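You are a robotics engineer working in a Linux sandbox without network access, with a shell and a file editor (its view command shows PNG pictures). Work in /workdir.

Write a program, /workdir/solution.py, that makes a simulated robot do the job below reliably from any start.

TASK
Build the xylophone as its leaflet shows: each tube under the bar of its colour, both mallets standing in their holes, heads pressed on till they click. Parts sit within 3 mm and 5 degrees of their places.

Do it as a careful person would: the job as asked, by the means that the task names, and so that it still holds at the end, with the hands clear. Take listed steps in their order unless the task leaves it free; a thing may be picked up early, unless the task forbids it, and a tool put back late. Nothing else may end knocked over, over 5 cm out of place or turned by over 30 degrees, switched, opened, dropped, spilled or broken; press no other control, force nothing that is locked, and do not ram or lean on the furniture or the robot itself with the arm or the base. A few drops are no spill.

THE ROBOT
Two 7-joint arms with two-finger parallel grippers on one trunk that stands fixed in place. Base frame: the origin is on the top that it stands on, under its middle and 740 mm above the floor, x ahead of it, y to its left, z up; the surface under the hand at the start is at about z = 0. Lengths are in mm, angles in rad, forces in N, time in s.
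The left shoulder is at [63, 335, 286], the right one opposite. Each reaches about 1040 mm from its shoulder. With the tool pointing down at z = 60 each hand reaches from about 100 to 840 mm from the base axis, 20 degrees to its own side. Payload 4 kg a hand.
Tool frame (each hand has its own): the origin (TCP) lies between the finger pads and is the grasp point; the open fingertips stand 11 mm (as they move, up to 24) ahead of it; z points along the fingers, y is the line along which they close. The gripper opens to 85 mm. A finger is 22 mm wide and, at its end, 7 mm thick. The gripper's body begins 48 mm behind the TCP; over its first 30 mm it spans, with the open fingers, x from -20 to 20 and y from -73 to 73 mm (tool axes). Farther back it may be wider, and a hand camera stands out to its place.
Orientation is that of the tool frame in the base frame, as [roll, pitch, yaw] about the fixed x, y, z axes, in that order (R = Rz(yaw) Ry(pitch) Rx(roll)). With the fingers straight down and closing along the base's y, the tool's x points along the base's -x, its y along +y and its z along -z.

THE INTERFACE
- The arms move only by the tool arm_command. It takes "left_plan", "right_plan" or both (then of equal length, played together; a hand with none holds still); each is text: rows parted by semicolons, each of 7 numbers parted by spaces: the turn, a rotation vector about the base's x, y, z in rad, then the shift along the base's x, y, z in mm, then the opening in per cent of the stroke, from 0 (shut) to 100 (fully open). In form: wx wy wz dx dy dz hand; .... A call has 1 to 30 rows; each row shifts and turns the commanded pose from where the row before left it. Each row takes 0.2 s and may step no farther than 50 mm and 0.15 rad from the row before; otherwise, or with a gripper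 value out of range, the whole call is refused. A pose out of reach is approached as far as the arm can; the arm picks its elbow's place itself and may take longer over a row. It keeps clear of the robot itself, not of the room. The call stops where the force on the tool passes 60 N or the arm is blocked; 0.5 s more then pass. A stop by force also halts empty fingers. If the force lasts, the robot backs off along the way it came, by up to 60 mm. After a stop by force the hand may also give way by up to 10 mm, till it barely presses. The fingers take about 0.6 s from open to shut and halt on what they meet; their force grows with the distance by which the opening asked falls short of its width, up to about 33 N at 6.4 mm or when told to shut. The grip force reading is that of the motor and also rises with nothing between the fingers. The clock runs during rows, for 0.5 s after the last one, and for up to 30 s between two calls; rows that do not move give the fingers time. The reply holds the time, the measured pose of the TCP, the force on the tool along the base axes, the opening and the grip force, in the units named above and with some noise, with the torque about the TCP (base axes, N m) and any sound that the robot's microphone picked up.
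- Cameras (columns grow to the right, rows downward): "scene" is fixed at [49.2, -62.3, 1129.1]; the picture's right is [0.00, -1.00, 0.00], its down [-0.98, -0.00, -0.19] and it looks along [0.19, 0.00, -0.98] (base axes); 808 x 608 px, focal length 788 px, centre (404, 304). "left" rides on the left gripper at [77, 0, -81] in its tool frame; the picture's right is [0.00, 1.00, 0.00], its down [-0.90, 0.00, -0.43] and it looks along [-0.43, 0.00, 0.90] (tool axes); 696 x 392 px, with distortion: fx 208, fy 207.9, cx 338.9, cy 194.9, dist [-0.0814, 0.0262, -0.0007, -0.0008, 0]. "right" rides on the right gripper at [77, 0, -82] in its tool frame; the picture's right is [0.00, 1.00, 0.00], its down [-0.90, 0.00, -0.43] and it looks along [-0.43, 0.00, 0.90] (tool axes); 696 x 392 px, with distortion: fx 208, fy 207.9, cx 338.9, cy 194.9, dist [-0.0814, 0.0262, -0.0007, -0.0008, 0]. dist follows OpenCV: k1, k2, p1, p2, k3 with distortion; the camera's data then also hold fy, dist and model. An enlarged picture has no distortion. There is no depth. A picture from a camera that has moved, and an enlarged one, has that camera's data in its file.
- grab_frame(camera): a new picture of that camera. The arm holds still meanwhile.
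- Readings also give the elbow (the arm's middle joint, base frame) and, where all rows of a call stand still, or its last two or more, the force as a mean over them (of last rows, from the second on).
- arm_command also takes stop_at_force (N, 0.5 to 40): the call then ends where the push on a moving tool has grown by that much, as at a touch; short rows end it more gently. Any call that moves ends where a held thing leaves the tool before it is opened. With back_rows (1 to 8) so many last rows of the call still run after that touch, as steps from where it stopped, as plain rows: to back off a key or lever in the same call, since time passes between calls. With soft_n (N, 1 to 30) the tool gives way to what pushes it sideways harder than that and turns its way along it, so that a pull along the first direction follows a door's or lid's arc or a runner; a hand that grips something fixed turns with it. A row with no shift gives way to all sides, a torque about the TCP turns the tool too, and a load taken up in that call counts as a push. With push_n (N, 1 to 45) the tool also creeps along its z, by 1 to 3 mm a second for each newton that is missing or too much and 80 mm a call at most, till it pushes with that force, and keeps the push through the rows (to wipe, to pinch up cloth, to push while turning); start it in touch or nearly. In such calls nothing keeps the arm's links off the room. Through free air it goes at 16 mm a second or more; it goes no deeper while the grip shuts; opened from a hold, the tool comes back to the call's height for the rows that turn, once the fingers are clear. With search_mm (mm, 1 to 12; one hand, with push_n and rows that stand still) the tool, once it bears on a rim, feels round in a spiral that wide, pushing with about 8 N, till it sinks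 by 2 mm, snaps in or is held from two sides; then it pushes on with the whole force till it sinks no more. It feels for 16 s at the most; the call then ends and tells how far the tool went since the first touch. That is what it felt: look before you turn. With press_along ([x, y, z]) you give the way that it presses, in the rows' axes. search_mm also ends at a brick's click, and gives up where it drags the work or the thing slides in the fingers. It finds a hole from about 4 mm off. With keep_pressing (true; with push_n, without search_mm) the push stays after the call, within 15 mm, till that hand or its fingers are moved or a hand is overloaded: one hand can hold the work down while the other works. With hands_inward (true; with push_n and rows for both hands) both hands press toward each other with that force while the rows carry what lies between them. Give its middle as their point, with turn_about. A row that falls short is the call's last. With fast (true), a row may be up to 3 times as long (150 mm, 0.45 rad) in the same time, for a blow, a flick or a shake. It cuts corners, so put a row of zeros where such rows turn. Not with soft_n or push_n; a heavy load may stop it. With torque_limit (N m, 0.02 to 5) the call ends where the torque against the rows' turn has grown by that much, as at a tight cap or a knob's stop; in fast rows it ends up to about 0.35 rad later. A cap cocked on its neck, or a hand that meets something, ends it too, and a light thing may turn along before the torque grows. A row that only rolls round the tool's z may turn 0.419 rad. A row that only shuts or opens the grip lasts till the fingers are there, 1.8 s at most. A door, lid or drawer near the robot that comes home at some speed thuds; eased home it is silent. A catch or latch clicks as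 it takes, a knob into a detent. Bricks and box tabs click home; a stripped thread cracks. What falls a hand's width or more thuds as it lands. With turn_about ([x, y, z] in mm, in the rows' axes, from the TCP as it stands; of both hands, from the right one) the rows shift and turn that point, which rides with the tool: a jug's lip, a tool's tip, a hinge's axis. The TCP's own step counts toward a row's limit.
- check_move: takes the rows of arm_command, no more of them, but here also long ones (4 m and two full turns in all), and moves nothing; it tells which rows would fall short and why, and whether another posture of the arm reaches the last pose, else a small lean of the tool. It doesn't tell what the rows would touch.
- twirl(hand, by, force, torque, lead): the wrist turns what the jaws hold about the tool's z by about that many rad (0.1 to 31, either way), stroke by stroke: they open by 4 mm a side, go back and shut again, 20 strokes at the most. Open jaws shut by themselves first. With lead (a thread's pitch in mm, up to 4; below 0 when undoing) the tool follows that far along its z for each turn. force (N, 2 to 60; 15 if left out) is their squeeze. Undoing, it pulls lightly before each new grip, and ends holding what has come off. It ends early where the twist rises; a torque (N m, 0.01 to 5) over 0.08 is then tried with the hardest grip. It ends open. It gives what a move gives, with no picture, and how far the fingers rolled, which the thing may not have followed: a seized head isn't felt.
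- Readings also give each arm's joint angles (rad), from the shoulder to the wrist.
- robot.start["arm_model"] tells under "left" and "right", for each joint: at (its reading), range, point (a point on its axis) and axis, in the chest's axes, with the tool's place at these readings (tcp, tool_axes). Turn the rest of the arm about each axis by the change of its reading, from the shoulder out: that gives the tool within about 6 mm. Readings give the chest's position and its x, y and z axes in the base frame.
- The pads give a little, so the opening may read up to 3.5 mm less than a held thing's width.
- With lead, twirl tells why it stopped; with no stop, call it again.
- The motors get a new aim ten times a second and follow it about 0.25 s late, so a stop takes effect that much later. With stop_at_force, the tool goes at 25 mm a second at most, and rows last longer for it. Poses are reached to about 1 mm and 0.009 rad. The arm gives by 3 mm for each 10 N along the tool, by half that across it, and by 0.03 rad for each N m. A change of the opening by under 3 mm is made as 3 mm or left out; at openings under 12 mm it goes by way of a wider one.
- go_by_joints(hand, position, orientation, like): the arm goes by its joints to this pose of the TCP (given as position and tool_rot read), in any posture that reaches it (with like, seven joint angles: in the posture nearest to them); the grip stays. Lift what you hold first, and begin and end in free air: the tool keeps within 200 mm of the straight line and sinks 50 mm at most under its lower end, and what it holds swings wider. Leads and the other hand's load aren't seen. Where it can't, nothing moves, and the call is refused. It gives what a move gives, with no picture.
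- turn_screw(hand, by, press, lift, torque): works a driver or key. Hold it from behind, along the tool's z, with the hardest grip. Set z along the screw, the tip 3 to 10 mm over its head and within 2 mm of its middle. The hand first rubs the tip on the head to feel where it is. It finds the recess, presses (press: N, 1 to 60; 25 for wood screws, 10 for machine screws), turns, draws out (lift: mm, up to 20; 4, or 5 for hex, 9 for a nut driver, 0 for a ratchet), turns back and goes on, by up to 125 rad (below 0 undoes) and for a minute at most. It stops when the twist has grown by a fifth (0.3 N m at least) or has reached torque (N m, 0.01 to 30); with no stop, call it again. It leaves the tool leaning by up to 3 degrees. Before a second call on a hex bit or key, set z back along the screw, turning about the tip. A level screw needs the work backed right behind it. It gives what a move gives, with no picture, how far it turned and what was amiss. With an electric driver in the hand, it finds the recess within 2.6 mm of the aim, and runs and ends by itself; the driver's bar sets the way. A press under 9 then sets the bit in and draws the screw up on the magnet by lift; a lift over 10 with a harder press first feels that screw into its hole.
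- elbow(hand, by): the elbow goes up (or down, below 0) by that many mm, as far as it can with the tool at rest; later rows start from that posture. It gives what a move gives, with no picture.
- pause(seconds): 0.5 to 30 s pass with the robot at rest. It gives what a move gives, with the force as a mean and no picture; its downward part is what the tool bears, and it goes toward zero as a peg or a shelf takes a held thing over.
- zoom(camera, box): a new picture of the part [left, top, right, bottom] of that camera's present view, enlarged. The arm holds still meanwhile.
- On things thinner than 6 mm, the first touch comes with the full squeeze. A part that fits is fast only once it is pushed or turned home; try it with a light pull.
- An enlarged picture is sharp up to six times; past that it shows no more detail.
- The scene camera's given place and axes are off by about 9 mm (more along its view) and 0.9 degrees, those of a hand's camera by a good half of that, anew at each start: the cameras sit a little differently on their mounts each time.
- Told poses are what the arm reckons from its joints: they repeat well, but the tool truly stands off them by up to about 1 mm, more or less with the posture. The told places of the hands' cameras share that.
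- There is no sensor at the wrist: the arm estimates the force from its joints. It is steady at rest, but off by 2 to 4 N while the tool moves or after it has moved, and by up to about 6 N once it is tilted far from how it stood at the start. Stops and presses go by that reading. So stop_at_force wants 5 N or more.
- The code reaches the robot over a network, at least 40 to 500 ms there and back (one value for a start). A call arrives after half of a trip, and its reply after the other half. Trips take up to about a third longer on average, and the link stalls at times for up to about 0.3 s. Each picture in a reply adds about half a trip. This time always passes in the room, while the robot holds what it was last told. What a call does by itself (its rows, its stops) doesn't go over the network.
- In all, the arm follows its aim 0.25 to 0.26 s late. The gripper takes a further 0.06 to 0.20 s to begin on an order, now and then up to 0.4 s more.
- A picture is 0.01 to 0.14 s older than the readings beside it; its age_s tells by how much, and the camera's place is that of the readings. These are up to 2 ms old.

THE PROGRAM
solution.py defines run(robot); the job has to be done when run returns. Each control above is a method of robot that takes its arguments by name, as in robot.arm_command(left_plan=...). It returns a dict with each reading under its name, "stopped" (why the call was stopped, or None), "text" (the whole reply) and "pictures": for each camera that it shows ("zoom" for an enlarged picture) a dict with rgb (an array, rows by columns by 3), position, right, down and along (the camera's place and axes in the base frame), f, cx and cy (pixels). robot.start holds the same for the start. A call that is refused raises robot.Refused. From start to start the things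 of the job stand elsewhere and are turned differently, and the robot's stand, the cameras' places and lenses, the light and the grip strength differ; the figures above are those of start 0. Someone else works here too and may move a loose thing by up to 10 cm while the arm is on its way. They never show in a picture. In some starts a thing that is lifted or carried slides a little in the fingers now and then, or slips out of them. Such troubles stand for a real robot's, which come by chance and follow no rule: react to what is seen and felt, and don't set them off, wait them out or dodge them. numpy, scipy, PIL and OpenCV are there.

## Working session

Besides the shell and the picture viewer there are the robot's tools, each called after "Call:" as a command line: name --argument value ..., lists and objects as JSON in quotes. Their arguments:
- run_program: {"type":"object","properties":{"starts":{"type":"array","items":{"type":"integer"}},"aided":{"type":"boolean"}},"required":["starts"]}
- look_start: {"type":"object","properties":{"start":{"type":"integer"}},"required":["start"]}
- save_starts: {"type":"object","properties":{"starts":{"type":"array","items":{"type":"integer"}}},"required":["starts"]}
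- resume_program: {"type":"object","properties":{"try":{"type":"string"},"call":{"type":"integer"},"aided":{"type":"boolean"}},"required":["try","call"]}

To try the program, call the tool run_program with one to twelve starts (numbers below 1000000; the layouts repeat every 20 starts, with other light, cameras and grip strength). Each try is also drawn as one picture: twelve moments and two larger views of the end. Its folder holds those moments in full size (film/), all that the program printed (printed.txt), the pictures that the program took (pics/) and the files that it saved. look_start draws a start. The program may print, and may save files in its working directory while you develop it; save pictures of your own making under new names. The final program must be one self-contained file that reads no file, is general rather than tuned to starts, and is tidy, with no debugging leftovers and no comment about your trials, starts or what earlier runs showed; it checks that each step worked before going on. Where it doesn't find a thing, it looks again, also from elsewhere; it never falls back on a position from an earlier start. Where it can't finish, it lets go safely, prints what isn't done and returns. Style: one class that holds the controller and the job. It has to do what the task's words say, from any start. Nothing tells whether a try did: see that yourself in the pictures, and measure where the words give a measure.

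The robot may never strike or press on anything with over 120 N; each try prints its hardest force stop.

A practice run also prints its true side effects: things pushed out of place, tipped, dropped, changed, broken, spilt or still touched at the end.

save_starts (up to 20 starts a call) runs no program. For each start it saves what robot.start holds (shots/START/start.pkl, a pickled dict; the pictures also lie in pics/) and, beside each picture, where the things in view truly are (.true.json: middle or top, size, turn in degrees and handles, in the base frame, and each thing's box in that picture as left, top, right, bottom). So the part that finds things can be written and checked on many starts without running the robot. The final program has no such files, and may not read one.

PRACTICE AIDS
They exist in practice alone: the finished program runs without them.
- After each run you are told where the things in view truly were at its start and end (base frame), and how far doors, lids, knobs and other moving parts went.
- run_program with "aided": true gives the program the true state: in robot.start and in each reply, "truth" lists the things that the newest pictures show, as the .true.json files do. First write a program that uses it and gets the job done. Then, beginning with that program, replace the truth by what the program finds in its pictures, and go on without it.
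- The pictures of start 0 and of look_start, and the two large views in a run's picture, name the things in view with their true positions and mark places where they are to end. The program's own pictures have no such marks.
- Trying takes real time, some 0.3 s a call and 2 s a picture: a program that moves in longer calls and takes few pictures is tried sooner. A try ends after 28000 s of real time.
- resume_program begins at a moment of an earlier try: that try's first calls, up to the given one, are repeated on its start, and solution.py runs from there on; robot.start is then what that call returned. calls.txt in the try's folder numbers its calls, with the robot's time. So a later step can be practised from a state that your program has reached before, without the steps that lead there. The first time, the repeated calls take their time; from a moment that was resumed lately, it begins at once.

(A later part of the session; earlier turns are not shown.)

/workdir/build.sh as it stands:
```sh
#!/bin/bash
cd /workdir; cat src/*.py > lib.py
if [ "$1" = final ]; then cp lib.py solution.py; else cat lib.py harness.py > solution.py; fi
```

```bash
cd /workdir && cat src/e_paths.py harness.py
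```

```text
# ---------------------------------------------------------------- ways

def tilt_and_spin(tool):
    """A tool pose's orientation as a spin about the vertical, followed by a tilt."""
    axis = np.cross(-UP, tool[:3, 2])
    tilt = axis / np.sinc(np.arccos(np.clip(-tool[2, 2], -1, 1)) / np.pi)
    upright = pose(turn=-tilt) @ tool
    return tilt, np.arctan2(upright[1, 0], upright[0, 0])


def sweep(shoulder, start, end, wrist_turn):
    """Poses from start to end that keep off the shoulder, the last joint turning as given."""
    wrists = [apply(tool, (0, 0, -150)) - shoulder for tool in (start, end)]
    (first_tilt, first_spin), (last_tilt, last_spin) = tilt_and_spin(start), tilt_and_spin(end)
    swing = np.linalg.norm([*(last_tilt - first_tilt), wrist_turn])
    count = int(min(max(np.linalg.norm(wrists[1] - wrists[0]) / 40, swing / 0.26), 24)) + 1
    line = np.linspace(*wrists, count + 1)
    radii = np.linalg.norm(line[:, :2], axis=1, keepdims=True)
    line[:, :2] *= np.maximum(1, min(radii[0], radii[-1], 320) / radii)
    headings = np.unwrap(np.arctan2(line[:, 1], line[:, 0]))
    twist = last_spin - first_spin - (headings[-1] - headings[0])
    twist -= 2 * np.pi * np.round((twist + wrist_turn) / (2 * np.pi))
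    spins = first_spin + headings - headings[0] + np.linspace(0, twist, count + 1)
    tilts = np.linspace(first_tilt, last_tilt, count + 1)
    return [pose(shoulder + wrist, tilt) @ downward((0, 0, 0), spin) @ pose((0, 0, 150))
            for wrist, tilt, spin in zip(line, tilts, spins)]


def plan_rows(poses, gap, stride=46.0, turn=0.14):
    """The rows of an arm plan that leads through these poses in steps no longer than given."""
    rows = []
    for start, end in zip(poses, poses[1:]):
        step = difference(start, end)
        count = int(max(np.linalg.norm(step[:3]) / turn, np.linalg.norm(step[3:]) / stride)) + 1
        numbers = np.r_[step / count, np.clip(100 * gap / STROKE, 0, 100)]
        rows += [" ".join(f"{number:.5f}" for number in numbers)] * count
    return rows


def zoom_box(lens, tool, points):
    """The box in a hand camera's picture that holds these points."""
    seen = apply(inverse(tool @ lens.mount @ lens.correction), points)
    slopes = seen[:, :2] / np.maximum(seen[:, 2:], 0.5 * np.linalg.norm(seen, axis=1)[:, None])
    squares = (slopes ** 2).sum(axis=1, keepdims=True)
    pixels = lens.middle + lens.focal * slopes * (1 + lens.bend[0] * squares
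                                                  + lens.bend[1] * squares ** 2)
    low, high = pixels.min(axis=0), pixels.max(axis=0)
    half = lens.size / 2 * np.clip(((high - low) / lens.size).max(), 0.18, 0.6)
    middle = np.clip((low + high) / 2, half + 2, lens.size - half - 2)
    return np.r_[middle - half, middle + half].astype(int).tolist()


def read_lens(picture, tool):
    camera = pose_from_axes(*(picture[key] for key in ("position", "right", "down", "along")))
    return Record(mount=inverse(tool) @ camera, correction=np.eye(4), cast=(0, 0), sure=False,
                  focal=picture["f"], middle=np.array([picture["cx"], picture["cy"]]),
                  bend=picture["dist"], size=np.array(picture["rgb"].shape[1::-1]))


def mount_correction(views, frames):
    """The camera's offset on its mount that makes one level frame of those seen in the views."""
    points = np.vstack([part.points[::6] for part in FRAME.marks])
    targets = [project(view, apply(frame, points)) for view, frame in zip(views, frames)]
    shown = [sample(view.free, pixels) > 0.5 for view, pixels in zip(views, targets)]

    def errors(state):
        world = apply(pose((*state[6:8], 0), state[8] * UP) @ levelled(frames[0]), points)
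        gaps = []
        for view, target, kept in zip(views, targets, shown):
            trial = Record(camera=view.told @ pose(state[3:6], state[:3]), focal=view.focal,
                           middle=view.middle)
            scale = np.linalg.norm(world.mean(axis=0) - view.told[:3, 3]) / view.focal
            gaps.append((project(trial, world) - target)[kept].ravel() * scale / np.sqrt(kept.sum()))
        return np.r_[np.concatenate(gaps), 10 * state[:3], 0.02 * state[3:6]]

    result = least_squares(errors, np.zeros(9), x_scale="jac")
    return pose(result.x[3:6], result.x[:3]), np.sqrt(2 * result.cost / len(views))


def levelled(frame):
    return pose(frame[:3, 3] * (1, 1, 0), np.arctan2(frame[1, 0], frame[0, 0]) * UP)


# ---------------------------------------------------------------- grips

def grips(model):
    """The ways to hold a part, best first: the tool's pose in the part's frame and its cost."""
    if model.kind == "bar":
        ways = [((x, 0, 3 + 6 * np.cos(pitch * DEG) + PAD_HALF_WIDTH * abs(np.sin(pitch * DEG))),
                 6, pitch, abs(x) / 70 + abs(pitch) / 50 + (pitch > 0) * pitch / 50)
                for x in (0, 30, -30, 55, -55) for pitch in (0, -20, 20, -40, 40, -55, 55)]
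    elif model.kind == "stick":
        ways = [((0, 0, z), 5, pitch, abs(z - 105) / 30 + abs(pitch + 45) / 20)
                for z in (105, 95, 115) for pitch in (-45, -55, -35)]
    else:
        ways = [((0, 0, model.height - 5), 6.5, pitch, abs(pitch) / 40 + (pitch > 0) * pitch / 20)
                for pitch in (0, -12, 12, -25, 25, -40, 40, -55)]
    tip = finger_tip(model.width)
    found = [Record(pose=downward(point, 0, pitch * DEG) @ pose((0, 0, bite - tip)), cost=cost)
             for point, bite, pitch, cost in ways]
    return sorted(found, key=lambda grip: grip.cost)


def spins(model):
    """The turns about its own z axis that leave a part as it is."""
    return [pose(turn=angle * DEG * UP) for angle in range(0, 360, 180 if model.kind == "bar" else 15)]


def crowding(maps, tool, gaps):
    """What it costs to have the hand at a pose, by how near it comes to other things."""
    points = apply(tool, np.vstack([hand_points(round(gaps[0]))]
                                   + [finger_points(round(gap)) for gap in gaps[1:]]))
    points = points[points[:, 2] < 360]
    for heights, cost in zip(maps, (np.inf, 1.5, 0.5)):
        if headroom(heights, points) < 0.8:
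            return cost
    return 0.0


def strain(arm, tool):
    """What it costs an arm to have its tool at a pose, by its reach and the turn of its wrist."""
    x, y, z = apply(tool, (0, 0, -310)) - arm.points[1]
    twist = np.angle(np.exp(1j * (tilt_and_spin(tool)[1] - np.arctan2(y, x))))
    reach = np.linalg.norm((x, y, z))
    return 0.08 * twist ** 2 + (max(reach - 600, 360 - reach, 0) / 100) ** 2


def cheapest(arm, options, height):
    """Of the options for a tool pose, the cheapest that the arm reaches, also higher up."""
    costs = [option.cost + strain(arm, option.tool) for option in options]
    for index in np.argsort(costs)[:14]:
        tool = options[index].tool
        if np.isfinite(costs[index]) and all(
                posture(arm, raised(tool, lift)) is not None for lift in (0, height)):
            return Record(**{**vars(options[index]), "cost": costs[index]})
    return None


DROPS = {"tube": (0, 4, 9, 15), "bar": (0, 3, 6), "stick": (0, 8), "head": (0,)}


def centred(model, grip):
    """A grip as it is once the closing pads have squared the part up between them."""
    part = inverse(grip)
    if model.kind == "bar":
        wrong, right = part[:3, 1], np.array([0, np.sign(part[1, 1]), 0])
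    else:
        wrong, right = part[:3, 2], unit(part[:3, 2] * (1, 0, 1))
    axis = part[:3, 0 if model.kind == "bar" else 2]
    held = part[:3, 3] + axis * ((np.array([0, 0, 18]) - part[:3, 3]) @ axis)
    return inverse(nudged(part, np.r_[np.cross(wrong, right), 0, -held[1], 0], held))


# ======== development harness
import pickle as _pk, time as _time, traceback as _tb, functools as _ft
np.set_printoptions(precision=3,suppress=True,linewidth=200)
_LOG=open('log.txt','w'); _VIEWS=[]; _FITS=[]; _J=[None]; _depth=[0]
def _log(*a): print('%6.1f'%_J[0].state['clock'],' '*_depth[0],*a,file=_LOG,flush=True)
def _fmt(a):
    if isinstance(a,Record) and hasattr(a,'model'): return a.model.name
    if isinstance(a,Record) and hasattr(a,'image'): return 'view%d'%a.index
    if isinstance(a,Record): return '{'+' '.join('%s=%s'%(k,_fmt(v)) for k,v in vars(a).items() if k!='spin')+'}'
    if isinstance(a,np.ndarray) and a.shape==(4,4):
        t,s=tilt_and_spin(a) if a[2,2]<-.05 else (a[:3,2],0); return '<%.1f %.1f %.1f|%d %d>'%(*a[:3,3],s/DEG,np.linalg.norm(t)/DEG)
    if isinstance(a,np.ndarray): return str(a) if a.size<10 else 'arr'
    if isinstance(a,(list,tuple)): return '['+','.join(map(_fmt,a[:14]))+']'
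    if isinstance(a,float): return '%.2f'%a
    return str(a)
def _trace(name):
    f=getattr(XylophoneBuilder,name,None)
    if f is None: return
    def g(self,*a,**k):
        _log('>',name,*map(_fmt,a));_depth[0]+=1
        try: r=f(self,*a,**k)
        except Exception as e: _log('!!',name,repr(e)[:200]);raise
        finally: _depth[0]-=1
        if r is not None: _log('<',name,_fmt(r))
        return r
    setattr(XylophoneBuilder,name,g)
for _n in 'install take insert plan travel go_by_joints calibrate check_seat find_parts find_frame survey feel settle put_down press search let_go inspect unseat'.split(): _trace(_n)
_make_view=make_view
def make_view(picture,lens,gap):
    v=_make_view(picture,lens,gap);v.index=len(_VIEWS)
    _VIEWS.append(dict(jpg=cv2.imencode('.jpg',picture['rgb'][...,::-1],[1,97])[1],pic={k:x for k,x in picture.items() if k!='rgb'},lens=lens,gap=gap,hand=_J[0].hand,clock=_J[0].state['clock']));return v
_fit=fit
def fit(views,model,guess,spread,reach,heights=None,axes=None):
    r=_fit(views,model,guess,spread,reach,heights,axes)
    who=_tb.extract_stack(limit=2)[0].name
    if who not in('sightings','find_frame','find_leaflet','<listcomp>') and views:
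        v=views[-1];e=contour(v,model,r,heights);_FITS.append((v.index,who,model.kind,getattr(model,'colour',''),guess,r,e.pixels))
        p=middle_of(model,r) if model.kind!='frame' else r[:3,3];d=difference(guess,r)
        _log('fit',who,model.kind,'view%d'%v.index,'at',r[:3,3].round(1),'d',d[:3].round(3),d[3:].round(1),'agree %.2f %.2f'%agreement(v,model,r,heights))
    return r
_mc=mount_correction
def mount_correction(*a):
    r=_mc(*a);_log('mount',difference(np.eye(4),r[0]),r[1]);return r
class _Robot:
    def __init__(s,r): s.r=r;s.start=r.start;s.Refused=r.Refused;s.n=0;s.truth={}
    def __getattr__(s,n):
        def call(**k):
            s.n+=1
            r=getattr(s.r,n)(**k);h=_J[0].hand
            for t in r.get('truth') or []:
                if isinstance(t,dict) and 'centre' in t and ('tube' in t['name'] or 'bar' in t['name'] or 'xylophone f' in t['name'] or 'mallet' in t['name']):
                    key=(t['name'],tuple(t['centre']),t.get('tilt'))
                    if key not in s.truth and s.n>8 and n=='zoom': _log('   TRUE',t['name'],t['centre'],t.get('yaw'),t.get('tilt'))
                    if n=='zoom': s.truth[key]=1
            if h+'_position' in r and n!='zoom':
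                x=[l for l in r['text'].split('\n') if l and not l.startswith(('left','right','chest','clock'))]
                _log('#%d'%s.n,n[:3],h[0],len(k.get(h+'_plan','').split(';')),{a:b for a,b in k.items() if not a.endswith('plan') and n=='arm_command'} or '',r[h+'_position'],'F',r[h+'_wrist_force'],'gap',r[h+'_finger_gap'],r['stopped'] or '',' | '.join(x)[:300])
            if n=='check_move' and 'every row' not in r['text']: _log('check',r['text'][:400].replace('\n',' | '))
            return r
        return call
def run(robot):
    t0=_time.time();j=XylophoneBuilder(_Robot(robot));_J[0]=j
    try: j.build()
    except Exception: _tb.print_exc(file=_LOG);print('CRASH',_tb.format_exc()[-300:])
    _log('end',_time.time()-t0,_time.process_time(),len(_VIEWS))
    _pk.dump((_VIEWS,_FITS),open('views.pkl','wb'))
```

```bash
cd /workdir && cat src/f_job.py
```

```text
# ---------------------------------------------------------------- the job

SURE = 0.72          # agreement from which a thing counts as seen
MARGINS = (2, 5, 9)  # room round other things for which grips are checked
OVERVIEW = 120.0     # height over a grip from which its surroundings are looked at
GUARD = 8.0          # force at which a careful move ends
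ATTEMPTS = 7


class XylophoneBuilder:
    """Drives the two arms, keeps what is known of the table, and builds the xylophone."""

    def __init__(self, robot):
        self.robot, self.state = robot, dict(robot.start)
        self.arms = {hand: read_arm(robot.start, hand) for hand in HANDS}
        self.lenses = {hand: read_lens(robot.start["pictures"][hand], self.tool(hand))
                       for hand in HANDS}
        self.openings = dict.fromkeys(HANDS, STROKE)
        self.hand = HANDS[0]
        self.steps = kit()
        self.parts = [part for step in self.steps for part in step]
        self.frame = self.leaflet = self.rest = self.held = None

    # ------------------------------------------------------------ moving

    def reading(self, name):
        return np.array(self.state[f"{self.hand}_{name}"])

    def tool(self, hand=None):
        hand = hand or self.hand
        turn = Rotation.from_euler("xyz", self.state[f"{hand}_tool_rot"]).as_rotvec()
        return pose(self.state[f"{hand}_position"], turn)

    def play(self, rows, **options):
        """Run rows with the working hand; False if something stopped them."""
        for first in range(0, len(rows), 30):
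            plan = {f"{self.hand}_plan": "; ".join(rows[first:first + 30])}
            self.state.update(self.robot.arm_command(**plan, **options))
            self.check_hold()
            if self.state["stopped"]:
                return False
        return True

    def check_hold(self):
        if self.held and not -4 < self.reading("finger_gap") - self.held.part.model.width < 5:
            part, self.held = self.held.part, None
            part.pose = None
            raise RuntimeError(f"the {part.model.name} slipped out")

    def move(self, *poses, stride=46.0):
        """Go through poses in free air."""
        rows = plan_rows([self.tool(), *poses, poses[-1]], self.openings[self.hand], stride)
        arrived = self.play(rows)
        error = difference(self.tool(), poses[-1])
        if not arrived or np.linalg.norm(error[3:]) > 5 or np.linalg.norm(error[:3]) > 0.05:
            raise RuntimeError(f"the {self.hand} hand did not get there")

    def feel(self, *poses, stride=5.0, force=GUARD):
        """Go slowly through poses; False if the hand touched something on the way."""
        rows = plan_rows([self.tool(), *poses], self.openings[self.hand], stride)
        return self.play(rows, stop_at_force=force)

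    def settle(self, target, point, tolerance=0.35):
        """Go to a nearby pose and correct until a point that rides with the tool is in place."""
        self.move(target, stride=20)
        for _ in range(4):
            error = apply(target, point) - apply(self.tool(), point)
            if np.linalg.norm(error * (1, 1, 0.3)) < tolerance:
                return
            self.move(pose(error) @ self.tool())

    def set_opening(self, gap):
        self.openings[self.hand] = gap
        self.play(plan_rows([self.tool()] * 2, gap))

    def go_by_joints(self, target):
        angles = posture(self.arms[self.hand], target)
        self.state.update(self.robot.go_by_joints(
            hand=self.hand, position=target[:3, 3].tolist(),
            orientation=Rotation.from_matrix(target[:3, :3]).as_euler("xyz").tolist(),
            like=None if angles is None else angles.tolist()))
        self.check_hold()

    def travel(self, target):
        """Go to a far pose, over everything that stands on the way."""
        arm = self.arms[self.hand]
        angles = posture(arm, target)
        if angles is None:
            raise RuntimeError(f"out of the {self.hand} hand's reach")
        way = sweep(arm.points[1], self.tool(), target, angles[6] - self.reading("joint angles")[6])
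        body = hand_points(round(max(float(self.reading("finger_gap")), self.openings[self.hand])))
        if self.held:
            solids = placed_solids(self.held.part.model, inverse(self.held.grip))
            body = np.vstack([body, skin(solids, 12)])
        heights = np.maximum(self.heights(MARGINS[-1], wall=False), 90)
        way = [pose((min(0, self.wall() - apply(tool, body)[:, 0].max()), 0, 0)) @ tool for tool in way]
        lifts = [max(0, 25 - headroom(heights, apply(tool, body))) for tool in way]
        way = [raised(tool, lift) for tool, lift in zip(way, maximum_filter1d(lifts, 3))]
        plan = "; ".join(plan_rows([self.tool(), *way, target], STROKE, stride=1e3, turn=3))
        if f"{self.hand} hand would fall short" in self.robot.check_move(**{f"{self.hand}_plan": plan}):
            top = max(tool[2, 3] for tool in way) + 60
            self.move(raised(self.tool(), top - self.tool()[2, 3]))
            self.go_by_joints(raised(target, top - target[2, 3]))
            way = []
        self.move(*way, target)

    def parking(self):
        side = np.sign(self.arms[self.hand].points[1, 1])
        return downward((150, side * 650, 400), side * 1.3)

    def use(self, hand):
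        """Make a hand the working one, with the other out of its way."""
        if hand != self.hand:
            self.travel(self.parking())
            self.hand = hand

    # ------------------------------------------------------------ what stands where

    def wall(self):
        if self.leaflet is None:
            return 1000.0
        return apply(self.leaflet, LEAFLET.solids[0].points)[:, 0].max() + 10

    def heights(self, margin=0, without=None, loose=True, wall=True):
        """The height map of all that is known, but for one part and the one in the hand."""
        solids = [lathe((40, 0), (40, 345), count=12)]
        solids += [lathe((56, 0), (56, 345), count=16) + arm.points[0] * (1, 1, 0)
                   for arm in self.arms.values()]
        if wall:
            solids.append(block((self.wall(), 1050), (-1200, 1000), (0, 1000)))
        if self.leaflet is not None:
            solids += [apply(self.leaflet, step) for step in LEAFLET_STEPS]
        for model, placed in ((FRAME, self.frame), (REST, self.rest)):
            if placed is not None and (loose or model is FRAME):
                solids += placed_solids(model, placed)
        for part in self.parts:
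            carried = self.held and part is self.held.part
            if part.pose is not None and part is not without and not carried and (loose or part.seated):
                solids += placed_solids(part.model, part.pose)
        return height_map(solids, margin)

    def seat(self, part):
        return (part.base.pose if part.base else self.frame) @ part.seat

    def shift_frame(self, frame):
        for part in self.parts:
            if part.seated:
                part.pose = frame @ inverse(self.frame) @ part.pose
        self.frame = frame

    # ------------------------------------------------------------ looking

    def photo(self, points):
        """An enlarged picture of the working hand's camera that shows these points."""
        lens = self.lenses[self.hand]
        reply = self.robot.zoom(camera=self.hand, box=zoom_box(lens, self.tool(), points))
        return make_view(reply["pictures"]["zoom"], lens, float(self.reading("finger_gap")))

    def survey(self, shift=(0, 0, 0)):
        """Pictures of the whole table, from both hands."""
        views = []
        for hand in sorted(HANDS, key=lambda hand: hand != self.hand):
            self.use(hand)
            self.set_opening(STROKE)
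            outer, inner = (380, 60) if hand == "left" else (-620, -280)
            for x, y, pitch in ((330, outer, -12), (400, outer, 15), (400, inner, 15), (330, inner, -12)):
                self.travel(downward(np.add((x, y, 390), shift), 0, pitch * DEG))
                views.append(self.photo(apply(self.tool(), block((-140, 260), (-380, 380), (400,)))))
        return views

    def find_frame(self, views):
        """Find the frame by its rings; False if no picture shows it."""
        best, known = (0.6, None), self.frame
        for view in views:
            tried = []
            for guess in frame_guesses(view):
                if any(np.abs(guess - other).max() < 12 and guess[:2, 0] @ other[:2, 0] > 0.99
                       for other in tried):
                    continue
                tried.append(guess)
                self.shift_frame(guess)
                heights = self.heights(loose=False, wall=False)
                frame = fit([view], FRAME, guess, (0.01, 0.01, 0.1, 15, 15, 8), 10, heights)
                score, share = agreement(view, FRAME, frame, heights)
                if share > 0.25:
                    best = max(best, (score, frame), key=lambda found: found[0])
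        if best[1] is not None or known is not None:
            self.shift_frame(known if best[1] is None else levelled(best[1]))
        else:
            self.frame = None
        return best[1] is not None

    def find_leaflet(self, views):
        heights = height_map(placed_solids(FRAME, self.frame))
        foot = pose(self.frame[:3, 3])
        views = [view for view in views if contour(view, LEAFLET, foot @ pose((140, 0, 0))).share > 0.15]
        found = [fit(views, LEAFLET, foot @ pose((x, y, 0)), (1e-4, 1e-4, 0.1, 50, 50, 0.1), 40, heights)
                 for x in (110, 150, 190) for y in (-60, 0, 60)]
        self.leaflet = max(found, key=lambda leaflet: sum(
            np.prod(agreement(view, LEAFLET, leaflet, heights)) for view in views))

    def find_parts(self, views):
        """Take up the places of all the loose parts that the pictures show, and list those."""
        heights = self.heights(loose=False, wall=False)
        waiting = [part for part in self.parts if not part.seated]
        models = {part.model.name: part.model for part in waiting}.values()
        found = [(score * min(share, 0.9), model, placed) for model in models for view in views
                 for score, share, placed in sightings(view, model, heights)
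                 if score > SURE and share > 0.55]
        seen = []
        for _, model, placed in sorted(found, key=lambda sighting: -sighting[0]):
            middle = middle_of(model, placed)
            twins = [part for part in waiting if part.model is model]
            if twins and all(np.linalg.norm((middle - middle_of(other.model, other.pose))[:2]) > 20
                             for other in seen):
                part = min(twins, key=lambda part: 150 if part.pose is None
                           else np.linalg.norm(middle_of(model, part.pose) - middle))
                part.pose = placed
                waiting = [other for other in waiting if other is not part]
                seen.append(part)
        self.find_rest()
        return seen

    def find_rest(self):
        """The rest lies under the two sticks as long as they lie side by side."""
        sticks = [part.pose for part in self.steps[2] if part.pose is not None and not part.seated]
        if len(sticks) == 2 and sticks[0][:3, 2] @ sticks[1][:3, 2] > 0.99:
            first, second = (apply(stick, (0, 0, STICK_LENGTH / 2)) for stick in sticks)
            x, y, _ = sticks[0][:3, 2] + sticks[1][:3, 2]
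            if abs(np.linalg.norm(first - second) - 48) < 6:
                self.rest = pose((first + second) / 2 * (1, 1, 0), np.arctan2(y, x) * UP)

    def lookouts(self, point, distance, yaws):
        """For each yaw that allows it, a tool pose from which the camera looks down at a point."""
        arm, lens = self.arms[self.hand], self.lenses[self.hand]
        maps = [self.heights(25)]
        x, y, _ = point - arm.points[1]
        for yaw in np.arctan2(y, x) + np.array(yaws):
            options = []
            for lean, side in [(0, 0), *product((0.35, 0.7), np.arange(0, 360, 45) * DEG)]:
                tool = pose(point, lean * np.array([np.cos(side), np.sin(side), 0])) @ downward((0, 0, 0), yaw)
                tool = tool @ pose(-lens.mount[:3, 3] - distance * unit(np.array([-0.15, 0, 1])))
                options.append(Record(tool=tool, cost=lean + crowding(maps, tool, [STROKE])))
            best = cheapest(arm, options, 0)
            if best:
                yield best.tool

    def calibrate(self):
        """Find how the working hand's camera sits on its mount, from three views of the frame."""
        lens, views, frames = self.lenses[self.hand], [], []
        top = apply(self.frame, block((-75, 75), (-145, 145), (PLATE_TOP,)))
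        for tool in list(self.lookouts(top.mean(axis=0), 260, (-1.3, 0.1, 1.5))):
            self.travel(tool)
            view = self.photo(top)
            frame = self.frame
            for reach in (16, 4):
                frame = fit([view], FRAME, frame, (0.04, 0.04, 0.04, 12, 12, 12), reach)
            if agreement(view, FRAME, frame)[0] > SURE:
                views.append(view)
                frames.append(frame)
        if len(views) > 1:
            lens.correction, error = mount_correction(views, frames)
            lens.sure = error < 1.5
            views[-1].camera = views[-1].told @ lens.correction
            self.follow_frame(views[-1], reach=16)

    def follow_frame(self, view, reach=5):
        """Bring the frame's place up to date; False if the picture does not bear it out."""
        heights = self.heights(wall=False)
        if self.held:
            view = masked(view, placed_solids(self.held.part.model, view.tool @ inverse(self.held.grip)))
        frame = fit([view], FRAME, self.frame, (1e-3, 1e-3, 0.01, reach, reach, 0.5), reach, heights)
        if agreement(view, FRAME, frame, heights)[0] < 0.5:
            return False
        self.shift_frame(frame)
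        return True

    def look_around(self):
        views = self.survey()
        for lens in self.lenses.values():
            lens.cast = colour_cast([view for view in views if view.lens is lens])
        if not self.find_frame(views):
            raise RuntimeError("the frame is not in sight")
        self.find_leaflet(views)
        for hand in sorted(HANDS, key=lambda hand: hand != self.hand):
            self.use(hand)
            self.calibrate()
        for view in views:
            view.camera = view.told @ view.lens.correction
        self.find_leaflet(views)
        self.find_parts(views)

    # ------------------------------------------------------------ planning

    def ways_to_take(self, part, grip, maps):
        options = []
        for spin in spins(part.model):
            tool = part.pose @ spin @ grip.pose
            if tool[2, 2] < -0.45 and abs(tool[2, 1]) < 0.14:
                width = part.model.width
                cost, gap = min((crowding(maps, tool, [width + extra, width]) + price, width + extra)
                                for extra, price in ((20, 0), (12, 0.3), (7, 0.9)))
                cost += sum(3.0 for other in part.failures
                            if np.linalg.norm(difference(tool, other)[:3]) < 0.3)
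                options.append(Record(tool=tool, gap=gap, cost=cost))
        return options

    def ways_to_seat(self, part, grip, maps):
        options = []
        width = part.model.width
        for spin in spins(part.model):
            tool = self.seat(part) @ spin @ grip
            cost, drop = min((crowding(maps, raised(tool, drop), [width + 6, width]) + 0.12 * drop, drop)
                             for drop in DROPS[part.model.kind])
            options.append(Record(tool=tool, spin=spin, drop=drop, cost=cost))
        return options

    def plan(self, part):
        """The cheapest hand and grip with which a part can be both taken and seated, or None."""
        maps = [self.heights(margin, without=part) for margin in MARGINS]
        best = None
        for grip in grips(part.model):
            if best and grip.cost >= best.cost:
                break
            takes = self.ways_to_take(part, grip, maps)
            if all(np.isinf(option.cost) for option in takes):
                continue
            seatings = self.ways_to_seat(part, grip.pose, maps)
            for hand in HANDS:
                take = self.lenses[hand].sure and cheapest(self.arms[hand], takes, OVERVIEW)
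                seating = take and cheapest(self.arms[hand], seatings, part.depth + 60)
                if seating:
                    cost = grip.cost + take.cost + seating.cost + 0.5 * (hand != self.hand)
                    if not best or cost < best.cost:
                        best = Record(hand=hand, take=take, seating=seating, cost=cost)
        return best

    # ------------------------------------------------------------ taking and seating

    def take(self, part):
        """Pick a part up, after a look at it and its surroundings and a second from close by."""
        plan = self.plan(part)
        if not plan:
            raise RuntimeError(f"no grip on the {part.model.name}")
        self.use(plan.hand)
        self.openings[self.hand] = STROKE
        self.travel(raised(plan.take.tool, OVERVIEW))
        overview = self.photo(circle(110, middle_of(part.model, part.pose)))
        if not any(part is seen for seen in self.find_parts([overview])):
            part.pose = None
            raise RuntimeError(f"the {part.model.name} is not where it was")
        plan = self.plan(part)
        if not plan or plan.hand != self.hand:
            raise RuntimeError(f"the {part.model.name} has been moved")
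        grip = inverse(part.pose) @ plan.take.tool
        self.openings[self.hand] = plan.take.gap
        near = raised(plan.take.tool, 40)
        if np.abs(difference(raised(plan.take.tool, OVERVIEW), self.tool()) / ([0.2] * 3 + [15] * 3)).max() > 1:
            self.travel(raised(plan.take.tool, OVERVIEW))
        self.move(raised(plan.take.tool, OVERVIEW), near, stride=30)
        view = self.photo(np.vstack(placed_solids(part.model, part.pose)) * 1.0)
        heights = self.heights(without=part, loose=False, wall=False)
        spread = (0.02, 0.02, 0.05, 4, 4, 4) if part.model.kind == "stick" else (1e-4, 1e-4, 0.05, 4, 4, 0.5)
        placed = fit([view], part.model, part.pose, spread, 5, heights, pose(middle_of(part.model, part.pose)))
        if agreement(view, part.model, placed, heights)[0] < 0.6:
            raise RuntimeError(f"the {part.model.name} has been moved")
        part.pose = placed
        tool = placed @ grip
        self.settle(raised(tool, 25), (0, 0, 20), tolerance=0.6)
        if not self.feel(tool):
            part.failures.append(tool)
            self.move(raised(self.tool(), 60), stride=20)
            raise RuntimeError(f"the fingers touched something beside the {part.model.name}")
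        self.set_opening(0)
        grip = centred(part.model, inverse(placed) @ self.tool())
        self.held = Record(part=part, grip=grip, source=placed)
        self.check_hold()
        self.move(raised(self.tool(), 40), stride=15)

    def measure_grip(self, view):
        """Find how the part sits between the fingers."""
        model, held = self.held.part.model, self.held
        axes = view.tool @ pose((0, 0, finger_tip(model.width) - 6))
        guess = view.tool @ inverse(held.grip)
        placed = fit([view], model, guess, (0.01, 0.05, 0.01, 3, 0.5, 2), 5, axes=axes)
        if agreement(view, model, placed)[0] < 0.5:
            raise RuntimeError(f"the {model.name} is not seen between the fingers")
        held.grip = inverse(placed) @ view.tool

    def aim(self, part, spin, clearance):
        """Hold the part over its seat, look at both, and give the tool's pose at the seat."""
        model = part.model
        points = np.vstack([*placed_solids(model, self.tool() @ inverse(self.held.grip)),
                            circle(45, self.seat(part)[:3, 3] + part.depth * UP)])
        view = self.photo(points)
        self.measure_grip(view)
        if not self.follow_frame(view):
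            raise RuntimeError("the frame has been moved")
        if part.base:
            self.follow_stick(part.base, view)
        return self.seat(part) @ spin @ self.held.grip

    def follow_stick(self, stick, view):
        view = masked(view, placed_solids(self.held.part.model, view.tool @ inverse(self.held.grip)))
        heights = self.heights(without=stick, wall=False)
        axes = pose(apply(stick.pose, (0, 0, HOLE_DEPTH / 2)))
        stick.pose = fit([view], stick.model, stick.pose, (0.02, 0.02, 1e-4, 0.3, 0.3, 0.2), 4, heights, axes)

    def insert(self, part):
        """Carry the held part to its seat and lower it in."""
        maps = [self.heights(margin) for margin in MARGINS]
        options = self.ways_to_seat(part, self.held.grip, maps)
        seating = cheapest(self.arms[self.hand], options, part.depth + 60)
        if not seating:
            raise RuntimeError(f"no room to seat the {part.model.name}")
        self.travel(raised(seating.tool, part.depth + 55))
        tool = self.aim(part, seating.spin, 55)
        for _ in range(3):
            foot = inverse(self.held.grip)[:3, 3]
            self.move(raised(tool, part.depth + (30 if part.base else 14)), stride=20)
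            tool = self.aim(part, seating.spin, 14)
            self.settle(raised(tool, part.depth + 4), foot)
            if self.feel(raised(tool, part.depth - 7), stride=2):
                self.feel(raised(tool, seating.drop + 0.5))
            if part.base:
                self.play(plan_rows([self.tool()] * 11, 0), push_n=28)
            if self.tool()[2, 3] - tool[2, 3] < part.depth - 7:
                break
            self.move(raised(self.tool(), 12), stride=10)
        else:
            raise RuntimeError(f"the {part.model.name} does not go in")
        self.held = None
        self.set_opening(part.model.width + 6)
        part.pose, part.seated = self.seat(part), True
        self.move(raised(self.tool(), 25), stride=10)
        self.move(raised(self.tool(), 70), stride=30)

    def check_seat(self, part):
        view = self.photo(circle(100, middle_of(part.model, part.pose)))
        self.follow_frame(view)
        heights = self.heights(without=part, wall=False)
        placed = fit([view], part.model, part.pose, (0.02, 0.02, 0.02, 2, 2, 3), 4, heights,
                     pose(middle_of(part.model, part.pose)))
        return agreement(view, part.model, placed, heights), difference(part.pose, placed)

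    def install(self, part):
        self.take(part)
        self.insert(part)
        self.check_seat(part)

    def build(self):
        for self.hand in HANDS:
            x, y, _ = self.reading("position")
            self.move(pose((min(x, 420), y, 410) - self.reading("position")) @ self.tool())
        for self.hand in HANDS:
            self.go_by_joints(self.parking())
        self.hand = HANDS[0]
        self.look_around()
        for step in self.steps:
            for part in step:
                for _ in range(3):
                    try:
                        self.install(part)
                        break
                    except RuntimeError as error:
                        print(error)
                        if self.held:
                            return
                        if part.pose is None:
                            self.find_parts(self.survey())
        self.travel(self.parking())


def run(robot):
    XylophoneBuilder(robot).build()
```

```bash
cd /workdir && ./build.sh && cat dev.py mont.py && ls runs | tail -20
```

```text
import pickle,sys,time
from lib import *
from mont import mont
np.set_printoptions(precision=3,suppress=True,linewidth=170)
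def toolpose(s,h): return pose(s[h+'_position'],Rotation.from_euler('xyz',s[h+'_tool_rot']).as_rotvec())
def campose(p): return pose_from_axes(p['position'],p['right'],p['down'],p['along'])
def bgr(view): return np.clip(view.image[...,::-1],0,255).astype(np.uint8).copy()
def draw(im,view,model,placed,col=(0,255,0),heights=None,s=1):
    e=contour(view,model,placed,heights)
    for p,n in zip(e.pixels,e.normals):
        q=(p+.5)*s-.5
        cv2.circle(im,tuple(np.round(q*16).astype(int)),10,col,-1,cv2.LINE_AA,4)
    return im
def big(view,s): return cv2.resize(bgr(view),None,fx=s,fy=s,interpolation=cv2.INTER_CUBIC)
import sys,cv2,numpy as np,glob
def mont(ims,cols,out,scale=1):
    ims=[cv2.imread(i) if isinstance(i,str) else i for i in ims]
    ims=[cv2.cvtColor(i,cv2.COLOR_GRAY2BGR) if i.ndim==2 else i for i in ims]
    if scale!=1: ims=[cv2.resize(i,None,fx=scale,fy=scale,interpolation=cv2.INTER_AREA) for i in ims]
    rows=[]
    W=max(i.shape[1] for i in ims)
    for k in range(0,len(ims),cols):
        r=ims[k:k+cols];H=max(i.shape[0] for i in r)
        r=[cv2.copyMakeBorder(i,0,H-i.shape[0],0,W-i.shape[1],0) for i in r]+[np.zeros((H,W,3),np.uint8)]*(cols-len(r))
        rows.append(np.hstack(r))
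    cv2.imwrite(out,np.vstack(rows))
if __name__=='__main__':
    mont(sys.argv[3:],int(sys.argv[1]),'v/a.jpg',float(sys.argv[2]))
004_start0
005_start2
006_start0
007_start0
008_start14
008_start18
008_start3
008_start4
008_start6
008_start9
009_start100
009_start101
009_start102
009_start103
009_start104
009_start105
009_start106
009_start107
009_start108
009_start109
```

Call:
run_program --starts '[120,124,126,127]' --aided true

```text
start 120: the program ran to its end; ended at 359 s after 248 calls; force stops 0; side effects: xylo bar orange is still touched; picture: runs/010_start120/film.png
truly, at the start (base frame, mm): red resonator tube middle [317.0, -357.0, 37.0], turned -146.0 degrees; red-dot bar middle [351.0, 202.0, 6.0], turned -90.0 degrees; orange resonator tube middle [182.0, -164.0, 33.0], turned 13.0 degrees; orange-dot bar middle [404.0, 72.0, 6.0], turned -80.0 degrees; yellow resonator tube middle [278.0, -203.0, 29.0], turned 1.0 degrees; yellow-dot bar middle [501.0, 320.0, 6.0], turned -74.0 degrees; green resonator tube middle [205.0, -76.0, 24.0], turned -167.0 degrees; green-dot bar middle [342.0, 150.0, 6.0], turned -95.0 degrees; blue resonator tube middle [480.0, -178.0, 21.0], turned 116.0 degrees; blue-dot bar middle [398.0, 249.0, 6.0], turned -89.0 degrees; mallet stick middle [371.0, -416.0, 19.0], turned -93.0 degrees; mallet stick middle [368.0, -464.0, 19.0], turned -94.0 degrees; mallet head middle [413.0, -296.0, 12.0], turned -75.0 degrees; mallet head middle [488.0, -480.0, 12.0], turned -35.0 degrees; stick rest middle [370.0, -440.0, 10.0], turned -94.0 degrees; xylophone leaflet middle [615.0, -120.0, 133.0], turned -91.0 degrees
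truly, at the end (base frame, mm): red resonator tube middle [378.0, -5.0, 51.0], turned -101.0 degrees; red-dot bar middle [378.0, -6.0, 100.0], turned -90.0 degrees; orange resonator tube middle [378.0, -47.0, 55.0], turned 27.0 degrees; orange-dot bar middle [376.0, -50.0, 173.0], turned 90.0 degrees; yellow resonator tube middle [377.0, -90.0, 59.0], turned -45.0 degrees; yellow-dot bar middle [501.0, 320.0, 6.0], turned -74.0 degrees; green resonator tube middle [378.0, -130.0, 64.0], turned -151.0 degrees; green-dot bar middle [342.0, 150.0, 6.0], turned -95.0 degrees; blue resonator tube middle [379.0, -172.0, 67.0], turned 144.0 degrees; blue-dot bar middle [398.0, 249.0, 6.0], turned -89.0 degrees; mallet stick middle [371.0, -416.0, 19.0], turned -93.0 degrees; mallet stick middle [368.0, -464.0, 19.0], turned -94.0 degrees; mallet head middle [413.0, -296.0, 12.0], turned -75.0 degrees; mallet head middle [488.0, -480.0, 12.0], turned -35.0 degrees; xylophone frame middle [378.0, -110.0, 57.0], turned -90.0 degrees; xylophone leaflet middle [615.0, -120.0, 133.0], turned -91.0 degrees
truly, parts that move: brown pizza-style box right front ear turns from 90 (shut) to 0 (open) degrees: -0 at the start, -0 to -0 on the way, -0 at the end; brown pizza-style box inner wall turns from 90 (shut) to 0 (open) degrees: -0 at the start, -0 to -0 on the way, -0 at the end; brown pizza-style box left front ear turns from 90 (shut) to 0 (open) degrees: -0 at the start, -0 to -0 on the way, -0 at the end
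the orange bar is not seen between the fingers

start 124: the program ran to its end; ended at 482 s after 324 calls; force stops 0; side effects: xylo stick1 is still touched; picture: runs/010_start124/film.png
truly, at the start (base frame, mm): red resonator tube middle [432.0, -223.0, 37.0], turned 6.0 degrees; red-dot bar middle [357.0, 345.0, 6.0], turned -93.0 degrees; orange resonator tube middle [358.0, -236.0, 33.0], turned 99.0 degrees; orange-dot bar middle [82.0, 120.0, 6.0], turned 112.0 degrees; yellow resonator tube middle [223.0, 101.0, 29.0], turned 71.0 degrees; yellow-dot bar middle [478.0, 469.0, 6.0], turned -84.0 degrees; green resonator tube middle [368.0, -154.0, 24.0], turned -15.0 degrees; green-dot bar middle [255.0, 239.0, 6.0], turned 116.0 degrees; blue resonator tube middle [129.0, 19.0, 21.0], turned -148.0 degrees; blue-dot bar middle [268.0, 432.0, 6.0], turned -64.0 degrees; mallet stick middle [411.0, -297.0, 19.0], turned -96.0 degrees; mallet stick middle [406.0, -346.0, 19.0], turned -96.0 degrees; mallet head middle [186.0, -115.0, 12.0], turned -112.0 degrees; mallet head middle [235.0, -148.0, 12.0], turned -107.0 degrees; xylophone leaflet middle [570.0, 51.0, 133.0], turned -89.0 degrees; xylophone frame middle [328.0, 40.0, 57.0], turned -90.0 degrees
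truly, at the end (base frame, mm): red resonator tube middle [328.0, 145.0, 51.0], turned 43.0 degrees; red-dot bar middle [329.0, 144.0, 100.0], turned -90.0 degrees; orange resonator tube middle [328.0, 102.0, 55.0], turned 139.0 degrees; orange-dot bar middle [329.0, 103.0, 100.0], turned 90.0 degrees; yellow resonator tube middle [329.0, 60.0, 59.0], turned 114.0 degrees; yellow-dot bar middle [327.0, 60.0, 100.0], turned -90.0 degrees; green resonator tube middle [328.0, 19.0, 64.0], turned 15.0 degrees; green-dot bar middle [329.0, 19.0, 100.0], turned 90.0 degrees; blue resonator tube middle [329.0, -23.0, 67.0], turned 164.0 degrees; blue-dot bar middle [329.0, -23.0, 100.0], turned -91.0 degrees; mallet stick middle [411.0, -297.0, 19.0], turned -96.0 degrees; mallet stick middle [406.0, -346.0, 283.0], turned -96.0 degrees; mallet head middle [186.0, -115.0, 12.0], turned -112.0 degrees; mallet head middle [235.0, -148.0, 12.0], turned -107.0 degrees; stick rest middle [409.0, -321.0, 10.0], turned -96.0 degrees; brown pizza-style box left front ear middle [313.0, -551.0, 2.0], turned to -0.0 degrees (shut 90.0, open 0.0)
truly, parts that move: brown pizza-style box right side turns from 90 (shut) to 0 (open) degrees: 0 at the start, 0 to 0 on the way, 0 at the end; brown pizza-style box left side turns from 90 (shut) to 0 (open) degrees: 0 at the start, 0 to 0 on the way, 0 at the end; brown pizza-style box left front ear turns from 90 (shut) to 0 (open) degrees: -0 at the start, -0 to -0 on the way, -0 at the end; brown pizza-style box front wall turns from 90 (shut) to 0 (open) degrees: -0 at the start, -0 to -0 on the way, -0 at the end
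no grip on the mallet stick
no grip on the mallet stick
no grip on the mallet stick
CRASH ", line 1313, in call
    r=getattr(s.r,n)(**k);h=_J[0].hand
           ~~~~~~~~~~~~^^
Refused: it found no way there; nothing moved

start 126: the program ran to its end; ended at 454 s after 317 calls; force stops 0; side effects: xylo stick1 is still touched; picture: runs/010_start126/film.png
truly, at the start (base frame, mm): red resonator tube middle [372.0, -349.0, 37.0], turned 121.0 degrees; red-dot bar middle [410.0, 192.0, 6.0], turned -92.0 degrees; orange resonator tube middle [407.0, -296.0, 33.0], turned 99.0 degrees; orange-dot bar middle [411.0, 83.0, 6.0], turned -89.0 degrees; yellow resonator tube middle [272.0, -74.0, 29.0], turned 39.0 degrees; yellow-dot bar middle [406.0, 304.0, 6.0], turned -87.0 degrees; green resonator tube middle [207.0, -166.0, 24.0], turned 46.0 degrees; green-dot bar middle [367.0, 137.0, 6.0], turned -86.0 degrees; blue resonator tube middle [487.0, 6.0, 21.0], turned -142.0 degrees; blue-dot bar middle [379.0, 249.0, 6.0], turned -85.0 degrees; mallet stick middle [433.0, -431.0, 19.0], turned -83.0 degrees; mallet stick middle [439.0, -479.0, 19.0], turned -83.0 degrees; mallet head middle [538.0, -366.0, 12.0], turned 46.0 degrees; mallet head middle [324.0, -508.0, 12.0], turned -94.0 degrees; xylophone leaflet middle [632.0, -110.0, 133.0], turned -90.0 degrees; xylophone frame middle [378.0, -110.0, 57.0], turned -90.0 degrees
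truly, at the end (base frame, mm): red resonator tube middle [379.0, -4.0, 51.0], turned 166.0 degrees; red-dot bar middle [380.0, -4.0, 100.0], turned -90.0 degrees; orange resonator tube middle [379.0, -47.0, 55.0], turned 111.0 degrees; orange-dot bar middle [379.0, -46.0, 100.0], turned -90.0 degrees; yellow resonator tube middle [379.0, -88.0, 59.0], turned 69.0 degrees; yellow-dot bar middle [378.0, -88.0, 100.0], turned -90.0 degrees; green resonator tube middle [378.0, -131.0, 64.0], turned 65.0 degrees; green-dot bar middle [379.0, -131.0, 100.0], turned -90.0 degrees; blue resonator tube middle [378.0, -172.0, 67.0], turned -165.0 degrees; blue-dot bar middle [378.0, -172.0, 100.0], turned -91.0 degrees; mallet stick middle [434.0, -431.0, 19.0], turned -83.0 degrees; mallet stick middle [439.0, -480.0, 293.0], turned -83.0 degrees; mallet head middle [538.0, -366.0, 12.0], turned 46.0 degrees; mallet head middle [324.0, -508.0, 12.0], turned -94.0 degrees; stick rest middle [436.0, -455.0, 10.0], turned -83.0 degrees; brown pizza-style box left front ear middle [363.0, -701.0, 2.0], turned to -0.0 degrees (shut 90.0, open 0.0)
truly, parts that move: brown pizza-style box right front ear turns from 90 (shut) to 0 (open) degrees: -0 at the start, -0 to -0 on the way, -0 at the end; brown pizza-style box inner wall turns from 90 (shut) to 0 (open) degrees: -0 at the start, -0 to -0 on the way, -0 at the end; brown pizza-style box left front ear turns from 90 (shut) to 0 (open) degrees: -0 at the start, -0 to -0 on the way, -0 at the end
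no grip on the mallet stick
no grip on the mallet stick
no grip on the mallet stick
CRASH ", line 1313, in call
    r=getattr(s.r,n)(**k);h=_J[0].hand
           ~~~~~~~~~~~~^^
Refused: it found no way there; nothing moved

start 127: the program ran to its end; ended at 277 s after 160 calls; force stops 0; side effects: xylo tube green is still touched; picture: runs/010_start127/film.png
truly, at the start (base frame, mm): red resonator tube middle [376.0, -258.0, 37.0], turned -170.0 degrees; red-dot bar middle [438.0, 239.0, 6.0], turned -90.0 degrees; orange resonator tube middle [193.0, -420.0, 33.0], turned -157.0 degrees; orange-dot bar middle [151.0, -65.0, 6.0], turned 127.0 degrees; yellow resonator tube middle [142.0, -205.0, 29.0], turned 12.0 degrees; yellow-dot bar middle [450.0, 364.0, 6.0], turned -92.0 degrees; green resonator tube middle [300.0, -272.0, 24.0], turned 161.0 degrees; green-dot bar middle [258.0, 127.0, 6.0], turned -73.0 degrees; blue resonator tube middle [576.0, -337.0, 21.0], turned 102.0 degrees; blue-dot bar middle [237.0, 261.0, 6.0], turned -90.0 degrees; mallet stick middle [339.0, -373.0, 19.0], turned -76.0 degrees; mallet stick middle [350.0, -420.0, 19.0], turned -77.0 degrees; mallet head middle [212.0, -192.0, 12.0], turned 59.0 degrees; mallet head middle [221.0, -291.0, 12.0], turned -43.0 degrees; xylophone leaflet middle [535.0, -77.0, 133.0], turned -84.0 degrees; stick rest middle [344.0, -396.0, 10.0], turned -76.0 degrees
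truly, at the end (base frame, mm): red resonator tube middle [328.0, 46.0, 51.0], turned -126.0 degrees; red-dot bar middle [438.0, 239.0, 6.0], turned -90.0 degrees; orange resonator tube middle [328.0, 4.0, 55.0], turned -86.0 degrees; orange-dot bar middle [151.0, -65.0, 6.0], turned 127.0 degrees; yellow resonator tube middle [328.0, -39.0, 59.0], turned 27.0 degrees; yellow-dot bar middle [450.0, 364.0, 6.0], turned -92.0 degrees; green resonator tube middle [330.0, -85.0, 112.0], turned -170.0 degrees; green-dot bar middle [258.0, 127.0, 6.0], turned -73.0 degrees; blue resonator tube middle [576.0, -337.0, 21.0], turned 102.0 degrees; blue-dot bar middle [237.0, 261.0, 6.0], turned -90.0 degrees; mallet stick middle [339.0, -373.0, 19.0], turned -76.0 degrees; mallet stick middle [350.0, -420.0, 19.0], turned -77.0 degrees; mallet head middle [212.0, -192.0, 12.0], turned 59.0 degrees; mallet head middle [221.0, -291.0, 12.0], turned -43.0 degrees; xylophone frame middle [328.0, -60.0, 57.0], turned -90.0 degrees; xylophone leaflet middle [535.0, -77.0, 133.0], turned -84.0 degrees
truly, parts that move: brown pizza-style box front wall turns from 90 (shut) to 0 (open) degrees: -0 at the start, -0 to -0 on the way, -0 at the end; brown pizza-style box wall top turns from 90 (shut) to 0 (open) degrees: -0 at the start, -0 to -0 on the way, -0 at the end; brown pizza-style box left front ear turns from 90 (shut) to 0 (open) degrees: -0 at the start, -0 to -0 on the way, -0 at the end; brown pizza-style box inner wall turns from 90 (shut) to 0 (open) degrees: -0 at the start, -0 to -0 on the way, -0 at the end
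the green tube does not go in
```

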